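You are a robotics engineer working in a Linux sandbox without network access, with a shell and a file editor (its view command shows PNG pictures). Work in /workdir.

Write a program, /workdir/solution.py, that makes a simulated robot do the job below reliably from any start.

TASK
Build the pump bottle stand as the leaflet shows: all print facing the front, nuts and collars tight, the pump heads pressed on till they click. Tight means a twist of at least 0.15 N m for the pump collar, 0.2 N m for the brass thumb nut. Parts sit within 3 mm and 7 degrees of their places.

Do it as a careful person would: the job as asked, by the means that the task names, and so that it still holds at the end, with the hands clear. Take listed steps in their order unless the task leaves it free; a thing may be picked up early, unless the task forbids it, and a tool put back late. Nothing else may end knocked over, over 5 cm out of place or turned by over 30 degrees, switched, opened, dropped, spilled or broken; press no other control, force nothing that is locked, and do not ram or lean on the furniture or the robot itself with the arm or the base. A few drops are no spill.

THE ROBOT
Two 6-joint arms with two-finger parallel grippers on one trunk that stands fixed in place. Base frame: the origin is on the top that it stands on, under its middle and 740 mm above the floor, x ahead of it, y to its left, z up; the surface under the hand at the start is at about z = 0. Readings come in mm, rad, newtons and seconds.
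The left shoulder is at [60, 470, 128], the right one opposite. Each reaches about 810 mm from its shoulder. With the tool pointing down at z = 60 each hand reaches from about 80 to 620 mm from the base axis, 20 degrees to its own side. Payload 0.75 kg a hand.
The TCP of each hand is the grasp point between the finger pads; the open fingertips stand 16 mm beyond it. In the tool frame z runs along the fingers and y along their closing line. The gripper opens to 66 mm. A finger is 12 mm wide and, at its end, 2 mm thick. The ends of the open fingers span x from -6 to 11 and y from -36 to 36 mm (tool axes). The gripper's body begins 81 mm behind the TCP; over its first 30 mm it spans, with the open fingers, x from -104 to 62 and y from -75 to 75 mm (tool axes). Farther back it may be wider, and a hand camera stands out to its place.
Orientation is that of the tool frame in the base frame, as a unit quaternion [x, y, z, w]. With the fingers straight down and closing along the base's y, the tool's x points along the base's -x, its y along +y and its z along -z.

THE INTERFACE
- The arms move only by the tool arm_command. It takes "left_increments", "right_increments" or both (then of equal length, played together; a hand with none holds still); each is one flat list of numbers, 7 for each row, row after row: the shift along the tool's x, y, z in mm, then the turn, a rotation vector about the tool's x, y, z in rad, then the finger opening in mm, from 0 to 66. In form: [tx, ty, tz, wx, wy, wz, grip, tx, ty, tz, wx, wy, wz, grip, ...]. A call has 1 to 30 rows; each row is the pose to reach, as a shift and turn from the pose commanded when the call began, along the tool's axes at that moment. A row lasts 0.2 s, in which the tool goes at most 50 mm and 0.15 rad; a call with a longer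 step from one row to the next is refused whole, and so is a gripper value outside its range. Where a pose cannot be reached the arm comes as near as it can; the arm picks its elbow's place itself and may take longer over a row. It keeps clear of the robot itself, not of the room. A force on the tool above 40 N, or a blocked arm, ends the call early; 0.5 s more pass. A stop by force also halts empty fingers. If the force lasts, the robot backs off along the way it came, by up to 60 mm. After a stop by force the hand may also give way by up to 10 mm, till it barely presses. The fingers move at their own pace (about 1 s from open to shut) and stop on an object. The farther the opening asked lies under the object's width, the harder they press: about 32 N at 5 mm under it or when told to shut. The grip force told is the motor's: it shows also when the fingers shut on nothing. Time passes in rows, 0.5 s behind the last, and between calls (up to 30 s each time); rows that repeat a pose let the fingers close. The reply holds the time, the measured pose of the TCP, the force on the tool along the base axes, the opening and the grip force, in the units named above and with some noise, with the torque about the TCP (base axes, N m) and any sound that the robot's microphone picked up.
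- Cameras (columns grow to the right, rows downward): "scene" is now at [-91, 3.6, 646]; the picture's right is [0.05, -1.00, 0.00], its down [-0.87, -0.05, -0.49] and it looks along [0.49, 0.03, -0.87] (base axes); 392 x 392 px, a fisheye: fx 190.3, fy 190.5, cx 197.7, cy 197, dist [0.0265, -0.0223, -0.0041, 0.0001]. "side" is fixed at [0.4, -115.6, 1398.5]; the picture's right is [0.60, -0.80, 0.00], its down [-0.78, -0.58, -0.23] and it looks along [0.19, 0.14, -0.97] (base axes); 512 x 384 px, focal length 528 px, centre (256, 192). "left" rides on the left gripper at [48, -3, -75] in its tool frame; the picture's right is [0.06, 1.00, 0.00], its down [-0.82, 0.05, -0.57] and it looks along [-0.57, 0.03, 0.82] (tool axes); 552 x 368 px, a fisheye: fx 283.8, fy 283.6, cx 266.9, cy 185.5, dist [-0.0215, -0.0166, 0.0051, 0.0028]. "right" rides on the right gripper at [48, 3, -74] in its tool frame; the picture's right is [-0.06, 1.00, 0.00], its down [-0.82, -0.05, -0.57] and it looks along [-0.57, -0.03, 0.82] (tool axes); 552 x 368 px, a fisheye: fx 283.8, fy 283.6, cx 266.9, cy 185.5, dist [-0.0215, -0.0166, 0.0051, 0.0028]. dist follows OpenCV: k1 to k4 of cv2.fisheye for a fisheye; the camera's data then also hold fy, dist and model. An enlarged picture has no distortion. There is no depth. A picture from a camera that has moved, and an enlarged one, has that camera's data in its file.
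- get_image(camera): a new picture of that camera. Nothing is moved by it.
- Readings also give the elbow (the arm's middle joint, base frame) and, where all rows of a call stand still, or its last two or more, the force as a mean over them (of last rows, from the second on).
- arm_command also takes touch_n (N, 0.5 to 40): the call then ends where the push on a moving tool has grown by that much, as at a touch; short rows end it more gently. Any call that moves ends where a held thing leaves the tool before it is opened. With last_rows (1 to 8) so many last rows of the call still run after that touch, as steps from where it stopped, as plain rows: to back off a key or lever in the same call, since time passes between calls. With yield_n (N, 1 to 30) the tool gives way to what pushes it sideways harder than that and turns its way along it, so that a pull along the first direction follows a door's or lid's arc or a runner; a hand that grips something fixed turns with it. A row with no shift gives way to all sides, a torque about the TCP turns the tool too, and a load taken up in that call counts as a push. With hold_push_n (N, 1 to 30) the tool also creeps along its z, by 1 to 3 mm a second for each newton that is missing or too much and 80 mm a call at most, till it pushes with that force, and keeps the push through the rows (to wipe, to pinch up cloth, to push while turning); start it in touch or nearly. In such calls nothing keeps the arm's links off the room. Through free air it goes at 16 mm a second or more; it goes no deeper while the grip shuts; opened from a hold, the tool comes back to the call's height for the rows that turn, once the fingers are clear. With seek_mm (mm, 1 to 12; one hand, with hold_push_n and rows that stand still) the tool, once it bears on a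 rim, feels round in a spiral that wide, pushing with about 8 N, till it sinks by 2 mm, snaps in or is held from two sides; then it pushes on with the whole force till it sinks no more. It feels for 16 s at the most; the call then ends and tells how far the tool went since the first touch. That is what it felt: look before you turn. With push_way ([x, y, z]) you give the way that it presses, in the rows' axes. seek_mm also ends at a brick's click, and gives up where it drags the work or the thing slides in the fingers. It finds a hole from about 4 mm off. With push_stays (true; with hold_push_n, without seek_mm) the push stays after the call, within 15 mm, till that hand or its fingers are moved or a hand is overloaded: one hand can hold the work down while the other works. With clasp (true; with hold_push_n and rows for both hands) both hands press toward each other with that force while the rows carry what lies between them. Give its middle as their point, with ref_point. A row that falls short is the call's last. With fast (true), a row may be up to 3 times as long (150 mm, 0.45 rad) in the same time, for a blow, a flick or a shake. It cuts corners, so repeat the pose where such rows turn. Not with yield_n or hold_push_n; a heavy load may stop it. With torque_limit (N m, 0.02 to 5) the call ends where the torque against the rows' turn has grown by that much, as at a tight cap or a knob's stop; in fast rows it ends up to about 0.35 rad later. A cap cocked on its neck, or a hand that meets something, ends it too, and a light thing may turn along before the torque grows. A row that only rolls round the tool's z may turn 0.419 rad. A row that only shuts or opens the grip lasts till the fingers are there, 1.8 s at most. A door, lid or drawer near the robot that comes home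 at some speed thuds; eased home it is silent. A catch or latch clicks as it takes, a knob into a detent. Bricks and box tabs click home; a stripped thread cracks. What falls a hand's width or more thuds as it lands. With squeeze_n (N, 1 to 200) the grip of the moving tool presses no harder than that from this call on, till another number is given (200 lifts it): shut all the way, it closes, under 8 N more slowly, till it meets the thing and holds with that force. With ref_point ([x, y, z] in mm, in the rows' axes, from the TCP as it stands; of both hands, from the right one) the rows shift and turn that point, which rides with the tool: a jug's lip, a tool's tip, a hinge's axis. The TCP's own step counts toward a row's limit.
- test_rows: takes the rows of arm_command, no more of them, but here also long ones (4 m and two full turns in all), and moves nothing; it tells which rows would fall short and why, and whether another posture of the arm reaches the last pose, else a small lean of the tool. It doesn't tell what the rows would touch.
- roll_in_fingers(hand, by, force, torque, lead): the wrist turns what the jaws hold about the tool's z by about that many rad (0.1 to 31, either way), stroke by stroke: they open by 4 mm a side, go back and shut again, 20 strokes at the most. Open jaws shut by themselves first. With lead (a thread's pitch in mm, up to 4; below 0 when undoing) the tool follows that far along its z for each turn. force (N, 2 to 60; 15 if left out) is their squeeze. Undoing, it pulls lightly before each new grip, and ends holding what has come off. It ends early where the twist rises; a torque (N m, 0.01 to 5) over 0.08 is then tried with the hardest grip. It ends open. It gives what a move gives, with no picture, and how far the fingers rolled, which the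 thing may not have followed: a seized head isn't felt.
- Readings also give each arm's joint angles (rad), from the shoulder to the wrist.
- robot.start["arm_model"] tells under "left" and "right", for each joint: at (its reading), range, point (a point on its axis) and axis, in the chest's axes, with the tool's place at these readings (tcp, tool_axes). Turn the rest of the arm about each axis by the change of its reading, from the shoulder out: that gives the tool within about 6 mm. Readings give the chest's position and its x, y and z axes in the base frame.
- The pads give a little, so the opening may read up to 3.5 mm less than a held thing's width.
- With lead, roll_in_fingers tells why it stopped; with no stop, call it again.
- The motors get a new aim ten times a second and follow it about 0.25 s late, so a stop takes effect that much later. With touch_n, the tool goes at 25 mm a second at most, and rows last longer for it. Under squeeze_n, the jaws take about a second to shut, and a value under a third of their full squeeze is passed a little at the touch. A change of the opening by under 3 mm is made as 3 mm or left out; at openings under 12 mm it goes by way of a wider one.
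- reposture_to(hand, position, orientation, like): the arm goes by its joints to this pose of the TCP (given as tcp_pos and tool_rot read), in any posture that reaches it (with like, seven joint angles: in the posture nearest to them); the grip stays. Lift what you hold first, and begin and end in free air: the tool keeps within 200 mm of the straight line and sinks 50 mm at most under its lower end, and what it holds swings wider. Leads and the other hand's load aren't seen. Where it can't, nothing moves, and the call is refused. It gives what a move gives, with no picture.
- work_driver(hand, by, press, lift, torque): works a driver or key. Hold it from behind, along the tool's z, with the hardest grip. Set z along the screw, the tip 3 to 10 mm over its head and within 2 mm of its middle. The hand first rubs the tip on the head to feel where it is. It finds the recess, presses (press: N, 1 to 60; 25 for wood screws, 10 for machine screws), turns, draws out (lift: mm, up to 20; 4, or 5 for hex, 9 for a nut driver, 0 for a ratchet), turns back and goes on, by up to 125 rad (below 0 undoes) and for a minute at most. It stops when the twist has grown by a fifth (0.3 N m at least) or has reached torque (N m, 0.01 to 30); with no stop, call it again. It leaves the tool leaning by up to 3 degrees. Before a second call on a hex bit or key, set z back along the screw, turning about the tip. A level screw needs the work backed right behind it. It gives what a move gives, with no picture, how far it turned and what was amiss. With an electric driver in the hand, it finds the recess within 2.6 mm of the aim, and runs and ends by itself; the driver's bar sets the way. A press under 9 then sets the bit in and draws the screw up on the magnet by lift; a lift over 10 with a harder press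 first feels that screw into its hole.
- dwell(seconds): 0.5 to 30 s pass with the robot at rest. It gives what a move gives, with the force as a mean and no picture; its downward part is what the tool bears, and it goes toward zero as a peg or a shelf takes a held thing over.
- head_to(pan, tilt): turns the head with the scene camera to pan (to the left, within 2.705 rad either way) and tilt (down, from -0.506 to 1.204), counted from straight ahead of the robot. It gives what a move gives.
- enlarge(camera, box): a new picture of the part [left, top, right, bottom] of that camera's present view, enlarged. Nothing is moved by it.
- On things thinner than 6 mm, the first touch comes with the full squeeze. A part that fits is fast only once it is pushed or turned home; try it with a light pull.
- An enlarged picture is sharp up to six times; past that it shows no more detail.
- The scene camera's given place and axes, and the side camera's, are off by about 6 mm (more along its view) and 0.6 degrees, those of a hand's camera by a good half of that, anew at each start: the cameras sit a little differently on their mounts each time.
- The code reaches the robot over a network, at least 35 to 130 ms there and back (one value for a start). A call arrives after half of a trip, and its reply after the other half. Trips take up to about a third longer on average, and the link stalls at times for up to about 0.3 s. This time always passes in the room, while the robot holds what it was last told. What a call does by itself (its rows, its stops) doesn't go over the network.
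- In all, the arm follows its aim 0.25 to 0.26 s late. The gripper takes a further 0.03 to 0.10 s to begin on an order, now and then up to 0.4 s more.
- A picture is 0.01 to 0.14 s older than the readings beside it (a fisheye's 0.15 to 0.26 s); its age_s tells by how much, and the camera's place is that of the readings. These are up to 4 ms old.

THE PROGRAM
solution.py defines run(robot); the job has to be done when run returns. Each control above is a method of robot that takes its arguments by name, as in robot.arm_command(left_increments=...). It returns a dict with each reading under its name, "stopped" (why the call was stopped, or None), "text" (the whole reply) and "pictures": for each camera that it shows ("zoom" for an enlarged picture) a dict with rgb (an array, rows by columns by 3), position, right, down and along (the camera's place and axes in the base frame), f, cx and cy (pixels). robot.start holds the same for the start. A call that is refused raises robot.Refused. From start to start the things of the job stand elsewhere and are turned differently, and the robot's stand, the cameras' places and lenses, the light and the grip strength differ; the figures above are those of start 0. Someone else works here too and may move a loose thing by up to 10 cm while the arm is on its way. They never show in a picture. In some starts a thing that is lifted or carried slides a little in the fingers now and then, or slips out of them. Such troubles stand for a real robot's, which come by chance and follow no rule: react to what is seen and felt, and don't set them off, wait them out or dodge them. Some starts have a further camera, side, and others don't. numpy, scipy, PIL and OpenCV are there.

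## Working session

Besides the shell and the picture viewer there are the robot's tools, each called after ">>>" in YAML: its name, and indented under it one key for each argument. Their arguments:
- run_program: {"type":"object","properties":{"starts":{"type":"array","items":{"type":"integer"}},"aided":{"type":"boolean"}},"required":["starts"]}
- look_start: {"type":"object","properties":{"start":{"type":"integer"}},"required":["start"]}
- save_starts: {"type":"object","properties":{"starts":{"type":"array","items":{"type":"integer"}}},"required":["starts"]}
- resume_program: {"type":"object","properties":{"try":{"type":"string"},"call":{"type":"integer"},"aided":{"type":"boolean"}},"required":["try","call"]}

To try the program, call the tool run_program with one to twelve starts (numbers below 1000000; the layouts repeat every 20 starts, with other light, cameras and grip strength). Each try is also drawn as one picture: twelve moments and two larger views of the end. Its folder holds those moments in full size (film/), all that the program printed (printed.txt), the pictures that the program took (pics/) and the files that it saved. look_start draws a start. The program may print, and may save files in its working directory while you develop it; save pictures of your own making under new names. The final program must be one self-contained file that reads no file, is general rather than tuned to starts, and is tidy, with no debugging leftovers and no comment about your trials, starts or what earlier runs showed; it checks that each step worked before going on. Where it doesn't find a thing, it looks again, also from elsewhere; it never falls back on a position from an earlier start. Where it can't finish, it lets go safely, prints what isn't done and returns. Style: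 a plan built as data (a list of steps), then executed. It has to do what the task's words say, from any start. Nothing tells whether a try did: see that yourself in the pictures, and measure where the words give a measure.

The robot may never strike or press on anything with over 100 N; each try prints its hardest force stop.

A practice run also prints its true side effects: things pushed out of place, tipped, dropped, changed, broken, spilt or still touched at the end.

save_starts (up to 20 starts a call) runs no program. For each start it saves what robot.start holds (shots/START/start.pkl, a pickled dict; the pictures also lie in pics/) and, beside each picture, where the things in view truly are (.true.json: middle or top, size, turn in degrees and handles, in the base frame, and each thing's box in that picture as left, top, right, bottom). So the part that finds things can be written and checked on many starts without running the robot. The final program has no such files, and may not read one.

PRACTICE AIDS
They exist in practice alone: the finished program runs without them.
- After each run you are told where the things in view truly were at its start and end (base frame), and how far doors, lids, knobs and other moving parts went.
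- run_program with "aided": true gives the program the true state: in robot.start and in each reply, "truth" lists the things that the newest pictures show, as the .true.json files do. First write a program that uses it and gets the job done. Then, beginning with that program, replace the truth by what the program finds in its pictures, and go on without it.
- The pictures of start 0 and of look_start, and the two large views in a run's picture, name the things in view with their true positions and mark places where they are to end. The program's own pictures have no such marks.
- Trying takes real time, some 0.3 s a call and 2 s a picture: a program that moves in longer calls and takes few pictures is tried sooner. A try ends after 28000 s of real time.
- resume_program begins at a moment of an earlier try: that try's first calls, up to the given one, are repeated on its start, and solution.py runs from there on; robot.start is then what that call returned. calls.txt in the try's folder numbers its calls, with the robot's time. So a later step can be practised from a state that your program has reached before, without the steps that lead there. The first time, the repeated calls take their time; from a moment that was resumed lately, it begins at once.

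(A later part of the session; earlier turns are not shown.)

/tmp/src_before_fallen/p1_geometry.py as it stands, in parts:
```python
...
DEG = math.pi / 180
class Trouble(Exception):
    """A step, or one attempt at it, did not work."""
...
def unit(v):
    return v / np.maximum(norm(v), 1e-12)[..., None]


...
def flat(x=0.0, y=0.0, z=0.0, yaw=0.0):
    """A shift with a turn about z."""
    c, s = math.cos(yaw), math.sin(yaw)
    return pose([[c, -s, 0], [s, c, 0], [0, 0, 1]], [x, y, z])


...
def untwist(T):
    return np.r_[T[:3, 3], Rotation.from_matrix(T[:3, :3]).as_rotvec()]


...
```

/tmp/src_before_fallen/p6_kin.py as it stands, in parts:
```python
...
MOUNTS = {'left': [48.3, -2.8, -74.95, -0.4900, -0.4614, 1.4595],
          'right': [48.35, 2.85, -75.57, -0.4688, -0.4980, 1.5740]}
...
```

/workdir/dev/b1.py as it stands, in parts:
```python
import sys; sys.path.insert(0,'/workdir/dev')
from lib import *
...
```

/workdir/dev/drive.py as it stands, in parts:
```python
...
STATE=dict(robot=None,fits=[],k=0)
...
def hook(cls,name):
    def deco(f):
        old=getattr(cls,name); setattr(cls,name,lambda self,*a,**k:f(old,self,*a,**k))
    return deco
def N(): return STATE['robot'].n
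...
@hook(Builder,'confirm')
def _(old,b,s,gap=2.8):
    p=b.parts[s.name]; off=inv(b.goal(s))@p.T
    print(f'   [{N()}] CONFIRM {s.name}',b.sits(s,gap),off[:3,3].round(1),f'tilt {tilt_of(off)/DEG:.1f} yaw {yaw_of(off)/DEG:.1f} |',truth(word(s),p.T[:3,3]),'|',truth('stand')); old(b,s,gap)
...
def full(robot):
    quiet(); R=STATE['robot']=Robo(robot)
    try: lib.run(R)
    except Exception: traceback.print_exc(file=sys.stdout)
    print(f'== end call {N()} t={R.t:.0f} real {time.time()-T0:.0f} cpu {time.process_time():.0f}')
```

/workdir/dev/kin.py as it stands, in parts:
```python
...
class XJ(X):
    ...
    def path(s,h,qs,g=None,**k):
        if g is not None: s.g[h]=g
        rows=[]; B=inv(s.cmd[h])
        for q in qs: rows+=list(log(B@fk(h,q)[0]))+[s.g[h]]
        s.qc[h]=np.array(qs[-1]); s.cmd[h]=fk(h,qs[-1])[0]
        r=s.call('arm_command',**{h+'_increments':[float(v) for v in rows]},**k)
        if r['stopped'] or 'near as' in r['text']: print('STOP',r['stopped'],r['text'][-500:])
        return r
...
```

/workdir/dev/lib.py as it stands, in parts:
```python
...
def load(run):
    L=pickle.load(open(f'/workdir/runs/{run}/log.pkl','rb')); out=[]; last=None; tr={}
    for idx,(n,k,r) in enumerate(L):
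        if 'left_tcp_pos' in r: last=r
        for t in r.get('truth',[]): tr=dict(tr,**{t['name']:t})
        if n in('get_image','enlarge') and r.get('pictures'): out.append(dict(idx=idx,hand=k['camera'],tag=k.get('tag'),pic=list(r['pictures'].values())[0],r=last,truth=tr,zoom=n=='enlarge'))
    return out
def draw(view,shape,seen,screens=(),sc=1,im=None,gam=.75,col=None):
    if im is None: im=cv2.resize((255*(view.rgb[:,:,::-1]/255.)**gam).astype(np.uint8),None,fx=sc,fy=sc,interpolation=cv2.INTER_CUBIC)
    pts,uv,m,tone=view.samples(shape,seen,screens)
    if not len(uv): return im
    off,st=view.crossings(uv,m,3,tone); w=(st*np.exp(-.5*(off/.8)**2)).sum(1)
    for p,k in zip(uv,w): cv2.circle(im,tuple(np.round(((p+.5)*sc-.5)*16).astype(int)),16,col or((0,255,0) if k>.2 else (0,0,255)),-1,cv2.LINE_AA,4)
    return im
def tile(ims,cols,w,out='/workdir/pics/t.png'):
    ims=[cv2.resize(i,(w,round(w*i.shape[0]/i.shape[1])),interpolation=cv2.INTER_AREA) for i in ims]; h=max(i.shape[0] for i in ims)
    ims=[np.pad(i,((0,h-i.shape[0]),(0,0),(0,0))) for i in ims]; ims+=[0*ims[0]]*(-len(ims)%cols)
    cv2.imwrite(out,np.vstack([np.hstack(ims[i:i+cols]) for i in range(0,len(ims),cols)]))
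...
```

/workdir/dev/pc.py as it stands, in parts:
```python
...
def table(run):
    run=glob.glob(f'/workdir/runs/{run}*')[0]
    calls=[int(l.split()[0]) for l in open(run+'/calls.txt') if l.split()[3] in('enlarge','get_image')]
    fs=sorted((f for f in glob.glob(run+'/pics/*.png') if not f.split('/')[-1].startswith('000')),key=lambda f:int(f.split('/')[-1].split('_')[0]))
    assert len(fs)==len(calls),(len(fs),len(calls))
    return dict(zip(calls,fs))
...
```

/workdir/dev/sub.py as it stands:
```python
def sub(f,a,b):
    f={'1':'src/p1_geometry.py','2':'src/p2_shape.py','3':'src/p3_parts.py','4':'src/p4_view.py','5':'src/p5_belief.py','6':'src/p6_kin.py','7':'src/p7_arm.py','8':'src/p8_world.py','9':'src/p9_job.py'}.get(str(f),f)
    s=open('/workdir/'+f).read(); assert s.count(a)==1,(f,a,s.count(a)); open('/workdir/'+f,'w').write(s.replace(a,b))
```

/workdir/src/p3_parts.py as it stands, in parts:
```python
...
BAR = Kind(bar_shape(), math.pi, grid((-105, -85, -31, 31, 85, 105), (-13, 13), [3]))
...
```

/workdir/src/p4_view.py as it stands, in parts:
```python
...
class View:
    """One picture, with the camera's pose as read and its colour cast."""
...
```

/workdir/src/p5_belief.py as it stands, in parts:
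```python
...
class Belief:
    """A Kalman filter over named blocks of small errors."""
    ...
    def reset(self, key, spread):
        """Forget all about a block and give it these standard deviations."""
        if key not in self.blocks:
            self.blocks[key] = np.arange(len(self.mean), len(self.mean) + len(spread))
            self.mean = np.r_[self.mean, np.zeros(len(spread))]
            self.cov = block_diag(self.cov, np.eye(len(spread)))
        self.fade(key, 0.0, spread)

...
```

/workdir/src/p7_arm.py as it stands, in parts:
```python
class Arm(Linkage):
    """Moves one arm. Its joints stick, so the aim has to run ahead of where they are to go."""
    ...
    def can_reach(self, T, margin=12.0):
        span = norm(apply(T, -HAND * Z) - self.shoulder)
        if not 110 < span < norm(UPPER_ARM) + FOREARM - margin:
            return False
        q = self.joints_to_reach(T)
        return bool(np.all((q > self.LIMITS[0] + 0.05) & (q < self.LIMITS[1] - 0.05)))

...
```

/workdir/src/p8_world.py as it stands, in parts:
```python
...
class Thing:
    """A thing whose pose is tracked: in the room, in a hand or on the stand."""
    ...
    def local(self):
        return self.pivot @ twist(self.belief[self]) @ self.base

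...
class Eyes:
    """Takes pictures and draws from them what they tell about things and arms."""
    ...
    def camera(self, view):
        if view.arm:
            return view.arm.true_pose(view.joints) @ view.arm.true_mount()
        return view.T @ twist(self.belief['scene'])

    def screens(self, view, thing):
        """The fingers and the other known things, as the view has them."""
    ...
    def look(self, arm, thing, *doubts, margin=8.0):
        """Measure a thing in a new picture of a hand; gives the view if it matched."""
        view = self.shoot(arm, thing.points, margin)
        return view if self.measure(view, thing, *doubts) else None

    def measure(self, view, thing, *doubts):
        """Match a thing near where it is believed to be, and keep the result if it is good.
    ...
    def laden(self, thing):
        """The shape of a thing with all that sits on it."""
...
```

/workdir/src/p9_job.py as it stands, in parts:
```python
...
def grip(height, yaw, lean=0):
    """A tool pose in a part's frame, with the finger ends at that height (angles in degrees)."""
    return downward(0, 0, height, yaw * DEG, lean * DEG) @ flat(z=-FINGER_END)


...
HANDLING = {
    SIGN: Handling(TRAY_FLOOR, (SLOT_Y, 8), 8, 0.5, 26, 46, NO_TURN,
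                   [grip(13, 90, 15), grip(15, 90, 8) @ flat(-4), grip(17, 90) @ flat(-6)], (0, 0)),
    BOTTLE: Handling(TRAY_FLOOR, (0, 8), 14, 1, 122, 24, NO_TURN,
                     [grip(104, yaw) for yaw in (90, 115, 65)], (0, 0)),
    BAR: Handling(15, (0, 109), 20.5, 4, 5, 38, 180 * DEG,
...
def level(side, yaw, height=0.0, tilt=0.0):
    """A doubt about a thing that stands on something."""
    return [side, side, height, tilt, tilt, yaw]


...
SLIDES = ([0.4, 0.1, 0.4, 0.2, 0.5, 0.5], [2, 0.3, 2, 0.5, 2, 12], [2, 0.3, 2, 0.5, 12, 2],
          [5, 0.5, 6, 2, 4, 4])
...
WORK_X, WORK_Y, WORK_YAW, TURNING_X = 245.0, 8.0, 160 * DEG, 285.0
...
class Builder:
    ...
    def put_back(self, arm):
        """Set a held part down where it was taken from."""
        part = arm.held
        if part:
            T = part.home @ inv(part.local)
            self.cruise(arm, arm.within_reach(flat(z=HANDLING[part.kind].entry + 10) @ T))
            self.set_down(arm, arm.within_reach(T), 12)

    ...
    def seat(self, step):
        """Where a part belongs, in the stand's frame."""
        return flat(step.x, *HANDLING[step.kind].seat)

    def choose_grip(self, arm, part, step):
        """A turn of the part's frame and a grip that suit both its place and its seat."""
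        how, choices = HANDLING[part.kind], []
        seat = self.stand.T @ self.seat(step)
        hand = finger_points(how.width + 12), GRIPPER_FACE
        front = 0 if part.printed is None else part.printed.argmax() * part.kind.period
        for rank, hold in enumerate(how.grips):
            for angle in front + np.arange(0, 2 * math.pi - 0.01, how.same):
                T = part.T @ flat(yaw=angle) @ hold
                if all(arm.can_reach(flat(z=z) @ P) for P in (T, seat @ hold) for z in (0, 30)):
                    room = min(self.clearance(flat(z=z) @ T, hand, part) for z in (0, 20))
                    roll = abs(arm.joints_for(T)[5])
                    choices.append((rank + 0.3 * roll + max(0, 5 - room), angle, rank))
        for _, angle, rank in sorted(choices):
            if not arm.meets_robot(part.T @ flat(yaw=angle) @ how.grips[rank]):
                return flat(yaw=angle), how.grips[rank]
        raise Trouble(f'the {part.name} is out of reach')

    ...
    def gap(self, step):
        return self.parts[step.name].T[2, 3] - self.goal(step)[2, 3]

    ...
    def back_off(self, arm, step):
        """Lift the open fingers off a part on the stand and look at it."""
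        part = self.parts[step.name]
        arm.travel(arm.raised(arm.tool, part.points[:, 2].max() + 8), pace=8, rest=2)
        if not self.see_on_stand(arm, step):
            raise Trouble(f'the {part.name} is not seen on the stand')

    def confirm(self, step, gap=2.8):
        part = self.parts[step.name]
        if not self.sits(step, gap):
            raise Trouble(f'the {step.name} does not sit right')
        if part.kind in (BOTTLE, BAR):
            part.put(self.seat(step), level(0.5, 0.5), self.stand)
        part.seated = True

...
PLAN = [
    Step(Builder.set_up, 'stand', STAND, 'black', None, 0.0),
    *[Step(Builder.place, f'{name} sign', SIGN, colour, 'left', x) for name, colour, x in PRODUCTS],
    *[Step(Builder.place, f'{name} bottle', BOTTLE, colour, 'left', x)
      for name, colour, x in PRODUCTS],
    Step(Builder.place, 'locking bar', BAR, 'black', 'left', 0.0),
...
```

View /workdir/pics/t.png

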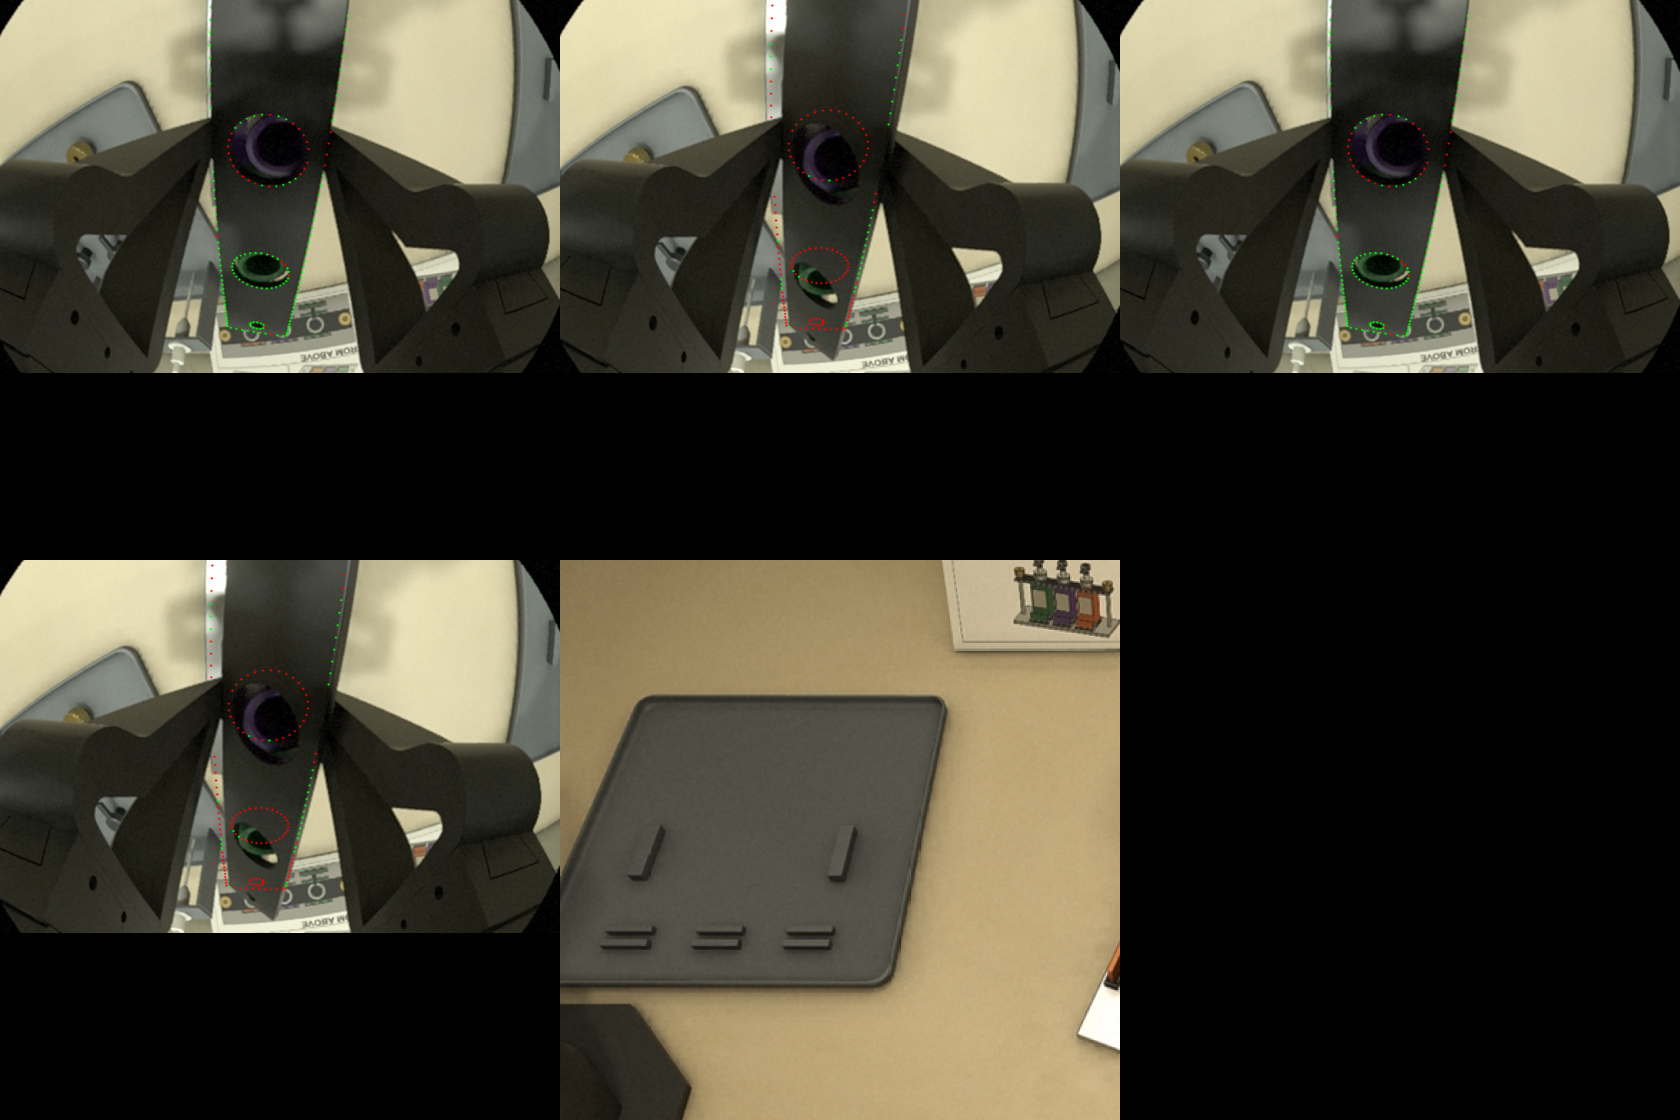

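```bash
cd /workdir; cat > dev/b2.py <<'E'
import sys; sys.path.insert(0,'/workdir/dev')
from lib import *
import json, pc
from PIL import Image
def pic(f):
    d=json.load(open(f[:-4]+'.json')); d['rgb']=np.array(Image.open(f).convert('RGB')); return d
T=pc.table('058_start1012')
class Rob: start=dict(pictures={})
ims=[]
for n,x in ((788,0),(818,62),(825,62),(831,62),(837,62),(843,62)):
    B=Belief(); st=Thing('stand',STAND,B,'black'); things=[st]
    st.put(flat(242,-2,0,157*DEG),level(.5,.5))
    for k,xx in [(BOTTLE,-62),(BOTTLE,0),(BOTTLE,62),(BAR,0),(THUMB_NUT,118),(PUMP_COLLAR,-62),(PUMP_COLLAR,0),(PUMP_COLLAR,62)]:
        t=Thing('p',k,B); t.put(flat(xx,*HANDLING[k].seat),level(.3,.3),st); t.seated=True; things.append(t)
    h=Thing('head',PUMP_HEAD,B); h.put(flat(x,0,150.5),level(.7,2,2,1.5),st); things.append(h)
    E=Eyes(Rob,B,things); v=View(pic(T[n]),np.ones(3)); B.reset('scene',[8]*3+[.05]*3)
    f=E.measure(v,st); f=E.measure(v,st)
    g=E.measure(v,h,level(0.3,1,1,.5),level(2,6,5,4)); off=inv(flat(x,0,150.5))@h.local
    print(n,f and round(f.share,2),g and round(g.share,2),off[:3,3],untwist(off)[3:]/DEG)
    im=draw(v,E.laden(st),inv(E.camera(v))@st.T,E.screens(v,st)); ims.append(draw(v,PUMP_HEAD.shape,inv(E.camera(v))@h.T,(),im=im))
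tile(ims,3,540)
E
python3 dev/b2.py
```

```text
788 0.81 0.75 [ 0.03 -0.21  0.89] [ 0.46 -0.06 -0.16]
818 0.78 0.78 [ 0.06 -0.26  0.54] [0.51 0.2  0.02]
825 0.72 0.9 [-0.01 -0.09  1.37] [ 0.06  0.3  -0.28]
831 0.71 0.9 [ 0.1  -0.38  0.22] [ 0.29  0.19 -0.1 ]
837 0.76 0.9 [-0.04 -0.11  1.05] [ 0.02  0.18 -0.17]
843 0.73 0.9 [ 0.08 -0.37  0.4 ] [0.32 0.24 0.03]
```

View /workdir/pics/t.png

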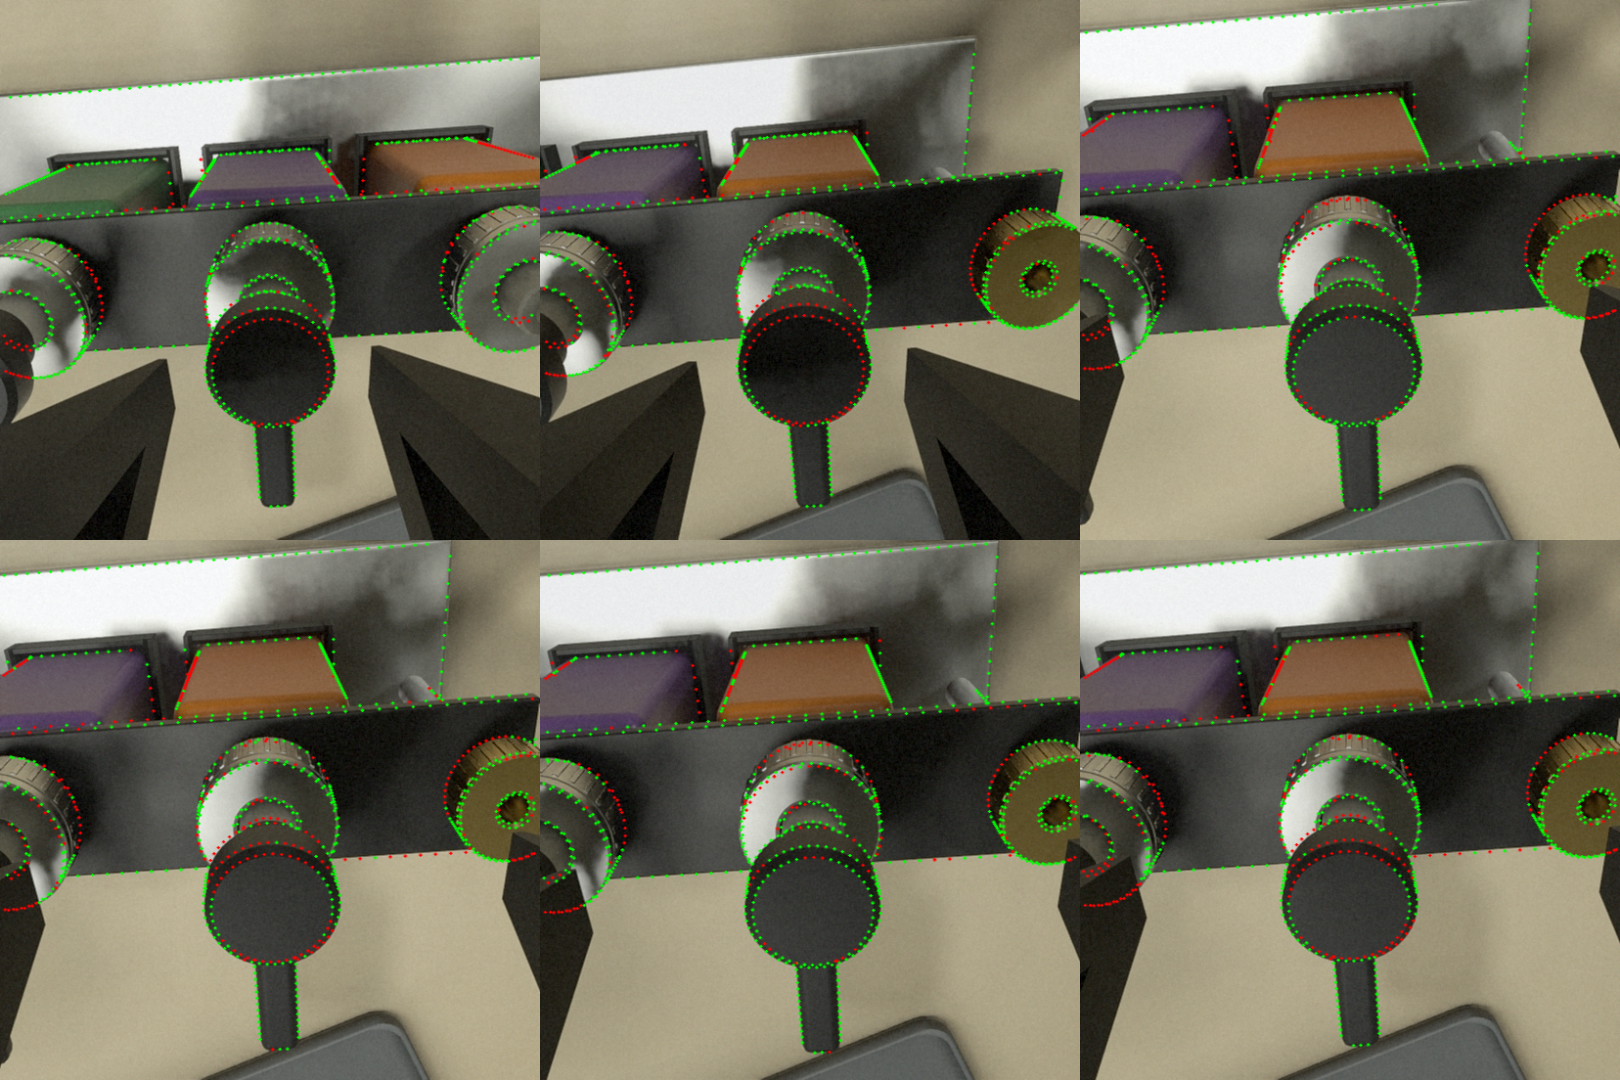

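```bash
cd /workdir; python3 - <<'E'
import glob,re,numpy as np,collections
D=collections.defaultdict(list)
for f in glob.glob('runs/05*/log.txt')+glob.glob('runs/047*/log.txt'):
    for l in open(f):
        m=re.search(r'CONFIRM (.*) (True|False) \[(.*?)\] tilt (\S+) yaw (\S+)',l)
        if m: D[(m[1].split()[-1],f[5:8]=='047')].append([*map(float,m[3].split()),float(m[4]),float(m[5])])
for k,v in sorted(D.items()):
    v=np.array(v); print(k,len(v),'gap',np.percentile(v[:,2],[0,10,50,90,100]).round(1),'side',np.hypot(v[:,0],v[:,1]).max().round(1),'tilt',v[:,3].max(),'yaw',abs(v[:,4]).max())
E
grep -h "regrip gap\|TWISTS\|CONFIRM\|^==" runs/050_start215/log.txt | sed -n '/left thumb/,$p' | cut -c1-120 | head -50
```

```text
('bar', False) 14 gap [-1.  -0.9 -0.3  2.   3.8] side 1.9 tilt 2.3 yaw 0.6
('bar', True) 10 gap [0.8 0.9 1.2 2.6 2.7] side 1.5 tilt 4.1 yaw 0.7
('body', False) 24 gap [-1.3 -1.  -0.2  0.9  1.4] side 1.7 tilt 1.0 yaw 0.0
('body', True) 24 gap [-2.7  0.   0.6  1.4  2.1] side 2.1 tilt 1.8 yaw 0.0
('bottle', False) 42 gap [-1.2 -0.8  0.2  1.   1.5] side 2.0 tilt 1.3 yaw 1.8
('bottle', True) 30 gap [-1.1 -1.   0.4  1.   1.2] side 1.5 tilt 0.8 yaw 1.9
('collar', False) 24 gap [-1.4 -0.8  0.4  1.5  2.4] side 1.5 tilt 1.1 yaw 0.0
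('collar', True) 52 gap [-0.2  1.7  2.7  3.2  3.8] side 1.0 tilt 0.9 yaw 0.0
('head', False) 25 gap [-0.7 -0.4  0.9  2.1  3. ] side 0.8 tilt 4.0 yaw 0.6
('head', True) 15 gap [-0.7 -0.1  0.9  1.5  1.7] side 1.2 tilt 4.4 yaw 1.3
('nut', False) 23 gap [-1.7 -1.1  0.   0.8  2.6] side 2.6 tilt 1.8 yaw 0.0
('nut', True) 20 gap [-0.4  0.2  1.   2.8  5.9] side 2.9 tilt 0.8 yaw 0.0
('sign', False) 42 gap [-0.7 -0.5 -0.3  0.1  0.6] side 1.3 tilt 4.1 yaw 0.8
('sign', True) 30 gap [-0.6 -0.4 -0.2  0.4  0.9] side 1.4 tilt 3.6 yaw 1.0
== 8 left thumb nut call 292 t=567 real 1111 cpu 136
   [325] regrip gap 4.5 [ 0.27 -0.2  24.33] stand [241.  11.] 160.1
   [335] regrip gap 3.7 [ 0.12 -0.18 19.9 ] stand [241.  10.] 159.9
   [345] regrip gap 2.8 [ 0.38  0.03 23.62] stand [241.   9.] 159.6
   [353] regrip gap 1.9 [ 0.55  0.22 25.03] stand [242.   8.] 159.2
   [362] regrip gap 1.0 [ 0.16 -0.24 23.86] stand [241.   8.] 159.0
   [369] regrip gap 0.1 [-0.67  0.05 22.91] stand [241.   6.] 158.3
   [375] regrip gap -0.7 [-0.43 -0.09 24.39] stand [241.   6.] 158.1
   [385] regrip gap 0.3 [ 2.09 -0.13 21.57] stand [241.   6.] 158.4
   [389] TWISTS left thumb nut True [0.18 0.17 0.28 0.38]
   [393] CONFIRM left thumb nut True [-0.2  0.1  0. ] tilt 0.4 yaw -0.0 |  | bottle stand [234.0, 3.0, 62.0] y158.0 t0
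== 9 right thumb nut call 393 t=763 real 1448 cpu 147
   [430] regrip gap 5.6 [-0.59  0.02 19.69] stand [240.   6.] 158.3
   [438] regrip gap 4.7 [ 0.38 -0.26 22.61] stand [240.   6.] 158.3
   [447] regrip gap 3.6 [ 1.82  0.04 25.01] stand [239.   4.] 158.7
   [454] regrip gap 2.6 [ 0.48  0.03 24.21] stand [237.   3.] 159.3
   [465] regrip gap 1.6 [-0.12 -0.07 25.04] stand [237.   2.] 159.5
   [473] regrip gap 0.6 [-0.36  0.1  24.16] stand [237.   2.] 159.5
   [483] regrip gap -0.2 [ 0.5  -0.06 24.56] stand [237.   2.] 159.5
   [492] regrip gap -0.2 [ 2.77  0.07 21.04] stand [236.   2.] 159.8
   [498] TWISTS right thumb nut True [0.21 0.16 0.14 0.2  0.27 0.32]
   [502] CONFIRM right thumb nut True [ 0.1 -0.5 -0.3] tilt 0.1 yaw -0.0 |  | bottle stand [230.0, 0.0, 62.0] y160.0 t0
== 10 shampoo pump body call 502 t=946 real 1775 cpu 159
   [531] CONFIRM shampoo pump body True [-0.2  0.2 -0.2] tilt 0.1 yaw -0.0 | pump body [288.0, -22.0, 96.0] y-47.0 t0 | 
== 11 conditioner pump body call 531 t=1000 real 1868 cpu 176
   [563] CONFIRM conditioner pump body True [ 0.2  0.3 -0.4] tilt 0.2 yaw -0.0 | pump body [229.0, -1.0, 96.0] y-64.0 t0
== 12 body wash pump body call 563 t=1057 real 1973 cpu 193
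   [591] CONFIRM body wash pump body True [ 0.9 -0.1  0.4] tilt 0.3 yaw -0.0 | pump body [171.0, 22.0, 96.0] y-48.0 t0 |
== 13 shampoo pump collar call 591 t=1116 real 2095 cpu 213
   [623] regrip gap 3.3 [-0.81 -0.02 20.87] stand [237.   2.] 159.9
   [632] regrip gap 1.2 [ 0.09  0.09 19.52] stand [237.   2.] 159.8
   [644] regrip gap -0.3 [ 2.79 -0.2  20.46] stand [237.   1.] 159.8
   [646] TWISTS shampoo pump collar True [0.2  0.31]
   [650] CONFIRM shampoo pump collar True [ 0.2 -0.1 -0.2] tilt 0.3 yaw 0.0 | pump collar [288.0, -22.0, 128.0] y-29.0 t
== 14 conditioner pump collar call 650 t=1226 real 2349 cpu 230
   [699] regrip gap 4.5 [-1.09 -0.02 19.3 ] stand [237.   2.] 159.7
   [707] regrip gap 1.2 [-0.43 -0.1  21.54] stand [237.   2.] 159.9
   [719] regrip gap 1.7 [ 3.26 -0.04 19.2 ] stand [237.   2.] 159.8
   [721] TWISTS conditioner pump collar True [0.27 0.42]
   [725] CONFIRM conditioner pump collar True [-0.2 -0.2  1.4] tilt 0.4 yaw 0.0 | pump collar [230.0, -1.0, 128.0] y-77.
== 15 body wash pump collar call 725 t=1361 real 2619 cpu 259
   [760] regrip gap 4.6 [ 1.38  0.04 18.45] stand [237.   1.] 159.8
   [770] regrip gap 1.3 [ 1.92 -0.2  20.99] stand [237.   1.] 160.1
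   [779] regrip gap 0.8 [ 3.25 -0.   18.06] stand [235.   0.] 160.8
   [784] TWISTS body wash pump collar True [0.08 0.13 0.16 0.27 0.31]
   [788] CONFIRM body wash pump collar True [-0.5  0.1  0.8] tilt 0.4 yaw 0.0 | pump collar [170.0, 19.0, 128.0] y-29.0 
== 16 shampoo pump head call 788 t=1475 real 2899 cpu 275
   [821] CONFIRM shampoo pump head True [-0.3  0.3  2. ] tilt 1.7 yaw -0.1 | pump head [290.0, -13.0, 163.0] y160.0 t2 |
== 17 conditioner pump head call 821 t=1533 real 3081 cpu 291
   [850] CONFIRM conditioner pump head True [0.1 0.1 1. ] tilt 3.3 yaw -0.1 | pump head [232.0, 8.0, 162.0] y160.0 t3 | 
```

```bash
cd /workdir; PYTHONPATH=dev python3 - <<'E'
from sub import sub
sub(9,"""                     [grip(104, yaw) for yaw in (90, 115, 65)], (0, 0)),""",
"""                     [grip(104, yaw, lean) for lean in (0, 10) for yaw in (90, 115, 65)], (0, 0)),""")
sub(9,"""                        [grip(13, yaw, lean) for yaw in (-90, -70, -110) for lean in (-5, 0, 5)],
                        (-28, 0))}""",
"""                        [grip(13, yaw, lean) for yaw in (-90, -70, -110)
                         for lean in (-5, 0, 5, 10)], (-28, 0))}""")
sub(9,"""                raise Trouble(f'the {arm.name} arm was stopped on its way down')
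            if self.gap(step) > max(lip - 3.5, floor + 2):
""","""                raise Trouble(f'the {arm.name} arm was stopped on its way down')
            if step.kind is BAR:
                self.check_level(arm)
            if self.gap(step) > max(lip - 3.5, floor + 2):
""")
sub(9,"""    def bring(self, step):
""","""    def check_level(self, arm):
        \"\"\"Pressed on one side, a flat part starts to roll over; it then needs a new grip.\"\"\"
        part = arm.held
        self.eyes.look(arm, part, *SLIDES)
        if abs(part.local[1, 2]) > 4 * DEG:
            self.put_back(arm)
            raise Trouble(f'the {part.name} has rolled in the fingers')

    def bring(self, step):
""")
sub(9,"""    def confirm(self, step, gap=2.8):
""","""    def confirm(self, step, gap):
""")
sub(9,"""            self.back_off(arm, step)
        self.confirm(step)

    # ---""","""            self.back_off(arm, step)
        self.confirm(step, 4.5 if arm.heard_click else 2.8)

    # ---""")
sub(9,"""        self.back_off(arm, step)
        self.confirm(step)
""","""        self.back_off(arm, step)
        self.confirm(step, 3.5)
""")
E
python3 - <<'E'
import sys; sys.path.insert(0,'/workdir/dev')
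from lib import *
class Rob: start=pickle.load(open(glob.glob('/workdir/shots/*/start.pkl')[0],'rb'))
Rob.start.setdefault('text','')
B=Belief(); A={h:Arm(h,B,Rob) for h in MOUNTS}
for s in PLAN[1:]:
    how=HANDLING[s.kind]; a=A[s.hand]; seat=flat(s.x,*how.seat); out=[]
    for way in (unit((flat(WORK_X,WORK_Y,0,WORK_YAW)@seat)[:3,3]-a.shoulder)*[1,1,0],):
        d=0
        while d<100 and any(all(a.can_reach(flat(*d*unit(way))@flat(WORK_X,WORK_Y,z,WORK_YAW)@seat@g) for z in (0,30)) for g in how.grips): d+=1
        out.append(d)
    print(s.name,out)
E
```

```text
shampoo sign [98]
conditioner sign [100]
body wash sign [100]
shampoo bottle [43]
conditioner bottle [88]
body wash bottle [100]
locking bar [83]
left thumb nut [16]
right thumb nut [21]
shampoo pump body [58]
conditioner pump body [64]
body wash pump body [61]
shampoo pump collar [25]
conditioner pump collar [29]
body wash pump collar [27]
shampoo pump head [45]
conditioner pump head [50]
body wash pump head [48]
```

```bash
cd /workdir; PYTHONPATH=dev python3 - <<'E'
from sub import sub
sub(9,"WORK_X, WORK_Y, WORK_YAW, TURNING_X = 245.0, 8.0, 160 * DEG, 285.0","WORK_X, WORK_Y, WORK_YAW, TURNING_X = 245.0, 4.0, 160 * DEG, 285.0")
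sub(9,"""        front = 0 if part.printed is None else part.printed.argmax() * part.kind.period
""","""        front = 0 if part.printed is None else part.printed.argmax() * part.kind.period
        lifts = 0, min(30, how.entry + 6)
""")
sub(9,"for P in (T, seat @ hold) for z in (0, 30)):","for P in (T, seat @ hold) for z in lifts):")
E
sed -i 's/def _(old,b,s,gap=2.8):/def _(old,b,s,gap):/' dev/drive.py
cat > solution.py <<'E'
import sys; sys.path.insert(0,'/workdir/dev'); import drive
from drive import *
@hook(Builder,'check_level')
def _(old,b,arm):
    old(b,arm); print(f'   [{N()}] LEVEL',arm.held.local[:3,3],round(arm.held.local[1,2]/DEG,1),'gap',b.gap(PLAN[7]),arm.force)
    if not STATE.get('forced'):
        STATE['forced']=1; b.put_back(arm); raise Trouble('forced put back')
@hook(Builder,'choose_grip')
def _(old,b,arm,part,step):
    spin,hold=old(b,arm,part,step); print(f'   [{N()}] grip no',[i for i,g in enumerate(HANDLING[part.kind].grips) if g is hold]); return spin,hold
def run(robot):
    STATE['stop']=8; drive.full(robot)
E
```

```text
(no output)
```

>>> run_program:
  starts: [1061,1062,1063,1066]

```text
start 1061: the program ran to its end; ended at 692 s after 322 calls; force stops 1, the hardest at 40 N; side effects: none; picture: runs/061_start1061/film.png
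truly, at the start (base frame, mm): bottle stand middle [326.0, 76.0, 62.0], turned -119.0 degrees; shampoo bottle middle [400.0, 385.0, 65.0], turned 72.0 degrees; shampoo sign middle [217.0, 309.0, 17.0], turned -90.0 degrees; pump body middle [440.0, -150.0, 72.0], turned -90.0 degrees; conditioner bottle middle [396.0, 267.0, 65.0], turned 171.0 degrees; conditioner sign middle [218.0, 449.0, 17.0], turned -90.0 degrees; pump body middle [440.0, -220.0, 72.0], turned -90.0 degrees; body wash bottle middle [393.0, 462.0, 65.0], turned -90.0 degrees; body wash sign middle [218.0, 379.0, 17.0], turned -90.0 degrees; pump body middle [440.0, -290.0, 72.0], turned -90.0 degrees; locking bar middle [293.0, 379.0, 18.0], turned -90.0 degrees; pump collar middle [305.0, -150.0, 13.0], turned -90.0 degrees; pump head middle [364.0, -150.0, 17.0], turned -90.0 degrees; pump collar middle [305.0, -220.0, 13.0], turned -90.0 degrees; pump head middle [364.0, -220.0, 17.0], turned -90.0 degrees; pump collar middle [305.0, -290.0, 13.0], turned -90.0 degrees
truly, at the end (base frame, mm): bottle stand middle [243.0, 7.0, 62.0], turned 160.0 degrees; shampoo bottle middle [301.0, -14.0, 69.0], turned 160.0 degrees; shampoo sign middle [314.0, 21.0, 21.0], turned 159.0 degrees; pump body middle [440.0, -150.0, 72.0], turned -90.0 degrees; conditioner bottle middle [243.0, 8.0, 69.0], turned 160.0 degrees; conditioner sign middle [256.0, 43.0, 21.0], turned 160.0 degrees; pump body middle [440.0, -220.0, 72.0], turned -90.0 degrees; body wash bottle middle [184.0, 29.0, 69.0], turned 160.0 degrees; body wash sign middle [198.0, 65.0, 21.0], turned 160.0 degrees; pump body middle [440.0, -290.0, 72.0], turned -90.0 degrees; locking bar middle [242.0, 7.0, 111.0], turned -20.0 degrees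; pump collar middle [305.0, -150.0, 13.0], turned -90.0 degrees; pump head middle [364.0, -150.0, 17.0], turned -90.0 degrees; pump collar middle [305.0, -220.0, 13.0], turned -90.0 degrees; pump head middle [364.0, -220.0, 17.0], turned -90.0 degrees; pump collar middle [305.0, -290.0, 13.0], turned -90.0 degrees

start 1062: the program ran to its end; ended at 798 s after 388 calls; force stops 4, the hardest at 40 N; side effects: none; picture: runs/061_start1062/film.png
truly, at the start (base frame, mm): bottle stand middle [307.0, -96.0, 62.0], turned -93.0 degrees; shampoo bottle middle [396.0, 245.0, 65.0], turned -83.0 degrees; shampoo sign middle [232.0, 153.0, 17.0], turned -83.0 degrees; pump body middle [440.0, -300.0, 72.0], turned -90.0 degrees; conditioner bottle middle [389.0, 177.0, 65.0], turned -83.0 degrees; conditioner sign middle [214.0, 292.0, 17.0], turned -83.0 degrees; pump body middle [440.0, -370.0, 72.0], turned -90.0 degrees; body wash bottle middle [386.0, 328.0, 65.0], turned -83.0 degrees; body wash sign middle [223.0, 223.0, 17.0], turned -83.0 degrees; pump body middle [440.0, -440.0, 72.0], turned -90.0 degrees; locking bar middle [297.0, 232.0, 18.0], turned -83.0 degrees; pump collar middle [305.0, -300.0, 13.0], turned -90.0 degrees; pump head middle [364.0, -300.0, 17.0], turned -90.0 degrees; pump collar middle [305.0, -370.0, 13.0], turned -90.0 degrees; pump head middle [364.0, -370.0, 17.0], turned -90.0 degrees; pump collar middle [305.0, -440.0, 13.0], turned -90.0 degrees
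truly, at the end (base frame, mm): bottle stand middle [242.0, -1.0, 62.0], turned 160.0 degrees; shampoo bottle middle [300.0, -22.0, 69.0], turned 160.0 degrees; shampoo sign middle [314.0, 13.0, 21.0], turned 160.0 degrees; pump body middle [440.0, -300.0, 72.0], turned -90.0 degrees; conditioner bottle middle [242.0, -1.0, 69.0], turned 160.0 degrees; conditioner sign middle [255.0, 35.0, 21.0], turned 160.0 degrees; pump body middle [440.0, -370.0, 72.0], turned -90.0 degrees; body wash bottle middle [184.0, 20.0, 69.0], turned 160.0 degrees; body wash sign middle [197.0, 56.0, 21.0], turned 160.0 degrees; pump body middle [440.0, -440.0, 72.0], turned -90.0 degrees; locking bar middle [242.0, -1.0, 111.0], turned -20.0 degrees; pump collar middle [305.0, -300.0, 13.0], turned -90.0 degrees; pump head middle [364.0, -300.0, 17.0], turned -90.0 degrees; pump collar middle [305.0, -370.0, 13.0], turned -90.0 degrees; pump head middle [364.0, -370.0, 17.0], turned -90.0 degrees; pump collar middle [305.0, -440.0, 13.0], turned -90.0 degrees

start 1063: the program ran to its end; ended at 809 s after 351 calls; force stops 0; side effects: none; picture: runs/061_start1063/film.png
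truly, at the start (base frame, mm): bottle stand middle [258.0, 15.0, 62.0], turned -86.0 degrees; shampoo bottle middle [383.0, 330.0, 65.0], turned -91.0 degrees; shampoo sign middle [207.0, 263.0, 17.0], turned -91.0 degrees; pump body middle [390.0, -200.0, 72.0], turned -90.0 degrees; conditioner bottle middle [382.0, 246.0, 65.0], turned -91.0 degrees; conditioner sign middle [209.0, 403.0, 17.0], turned -91.0 degrees; pump body middle [390.0, -270.0, 72.0], turned -90.0 degrees; body wash bottle middle [384.0, 414.0, 65.0], turned -91.0 degrees; body wash sign middle [208.0, 333.0, 17.0], turned -91.0 degrees; pump body middle [390.0, -340.0, 72.0], turned -90.0 degrees; locking bar middle [283.0, 332.0, 18.0], turned -91.0 degrees; pump collar middle [255.0, -200.0, 13.0], turned -90.0 degrees; pump head middle [314.0, -200.0, 17.0], turned -90.0 degrees; pump collar middle [255.0, -270.0, 13.0], turned -90.0 degrees; pump head middle [314.0, -270.0, 17.0], turned -90.0 degrees; pump collar middle [255.0, -340.0, 13.0], turned -90.0 degrees
truly, at the end (base frame, mm): bottle stand middle [247.0, 6.0, 62.0], turned 160.0 degrees; shampoo bottle middle [305.0, -15.0, 69.0], turned 159.0 degrees; shampoo sign middle [318.0, 21.0, 21.0], turned 160.0 degrees; pump body middle [390.0, -200.0, 72.0], turned -90.0 degrees; conditioner bottle middle [247.0, 7.0, 69.0], turned 160.0 degrees; conditioner sign middle [260.0, 42.0, 21.0], turned 160.0 degrees; pump body middle [390.0, -270.0, 72.0], turned -90.0 degrees; body wash bottle middle [188.0, 28.0, 69.0], turned 160.0 degrees; body wash sign middle [202.0, 64.0, 21.0], turned 160.0 degrees; pump body middle [390.0, -340.0, 72.0], turned -90.0 degrees; locking bar middle [246.0, 6.0, 111.0], turned -20.0 degrees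; pump collar middle [255.0, -200.0, 13.0], turned -90.0 degrees; pump head middle [314.0, -200.0, 17.0], turned -90.0 degrees; pump collar middle [255.0, -270.0, 13.0], turned -90.0 degrees; pump head middle [314.0, -270.0, 17.0], turned -90.0 degrees; pump collar middle [255.0, -340.0, 13.0], turned -90.0 degrees

start 1066: the program ran to its end; ended at 691 s after 316 calls; force stops 0; side effects: none; picture: runs/061_start1066/film.png
truly, at the start (base frame, mm): bottle stand middle [341.0, 9.0, 62.0], turned -99.0 degrees; shampoo bottle middle [413.0, 327.0, 65.0], turned -91.0 degrees; shampoo sign middle [237.0, 260.0, 17.0], turned -91.0 degrees; pump body middle [440.0, -200.0, 72.0], turned -90.0 degrees; conditioner bottle middle [412.0, 243.0, 65.0], turned -91.0 degrees; conditioner sign middle [239.0, 400.0, 17.0], turned -91.0 degrees; pump body middle [440.0, -270.0, 72.0], turned -90.0 degrees; body wash bottle middle [414.0, 411.0, 65.0], turned -91.0 degrees; body wash sign middle [238.0, 330.0, 17.0], turned -91.0 degrees; pump body middle [440.0, -340.0, 72.0], turned -90.0 degrees; locking bar middle [313.0, 328.0, 18.0], turned -91.0 degrees; pump collar middle [305.0, -200.0, 13.0], turned -90.0 degrees; pump head middle [364.0, -200.0, 17.0], turned -90.0 degrees; pump collar middle [305.0, -270.0, 13.0], turned -90.0 degrees; pump head middle [364.0, -270.0, 17.0], turned -90.0 degrees; pump collar middle [305.0, -340.0, 13.0], turned -90.0 degrees
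truly, at the end (base frame, mm): bottle stand middle [244.0, 7.0, 62.0], turned 161.0 degrees; shampoo bottle middle [302.0, -13.0, 69.0], turned 161.0 degrees; shampoo sign middle [315.0, 23.0, 21.0], turned 161.0 degrees; pump body middle [440.0, -200.0, 72.0], turned -90.0 degrees; conditioner bottle middle [243.0, 7.0, 69.0], turned 161.0 degrees; conditioner sign middle [256.0, 42.0, 21.0], turned 161.0 degrees; pump body middle [440.0, -270.0, 72.0], turned -90.0 degrees; body wash bottle middle [184.0, 26.0, 69.0], turned 161.0 degrees; body wash sign middle [197.0, 63.0, 21.0], turned 161.0 degrees; pump body middle [440.0, -340.0, 72.0], turned -90.0 degrees; locking bar middle [243.0, 7.0, 111.0], turned -19.0 degrees; pump collar middle [305.0, -200.0, 13.0], turned -90.0 degrees; pump head middle [364.0, -200.0, 17.0], turned -90.0 degrees; pump collar middle [305.0, -270.0, 13.0], turned -90.0 degrees; pump head middle [364.0, -270.0, 17.0], turned -90.0 degrees; pump collar middle [305.0, -340.0, 13.0], turned -90.0 degrees
```

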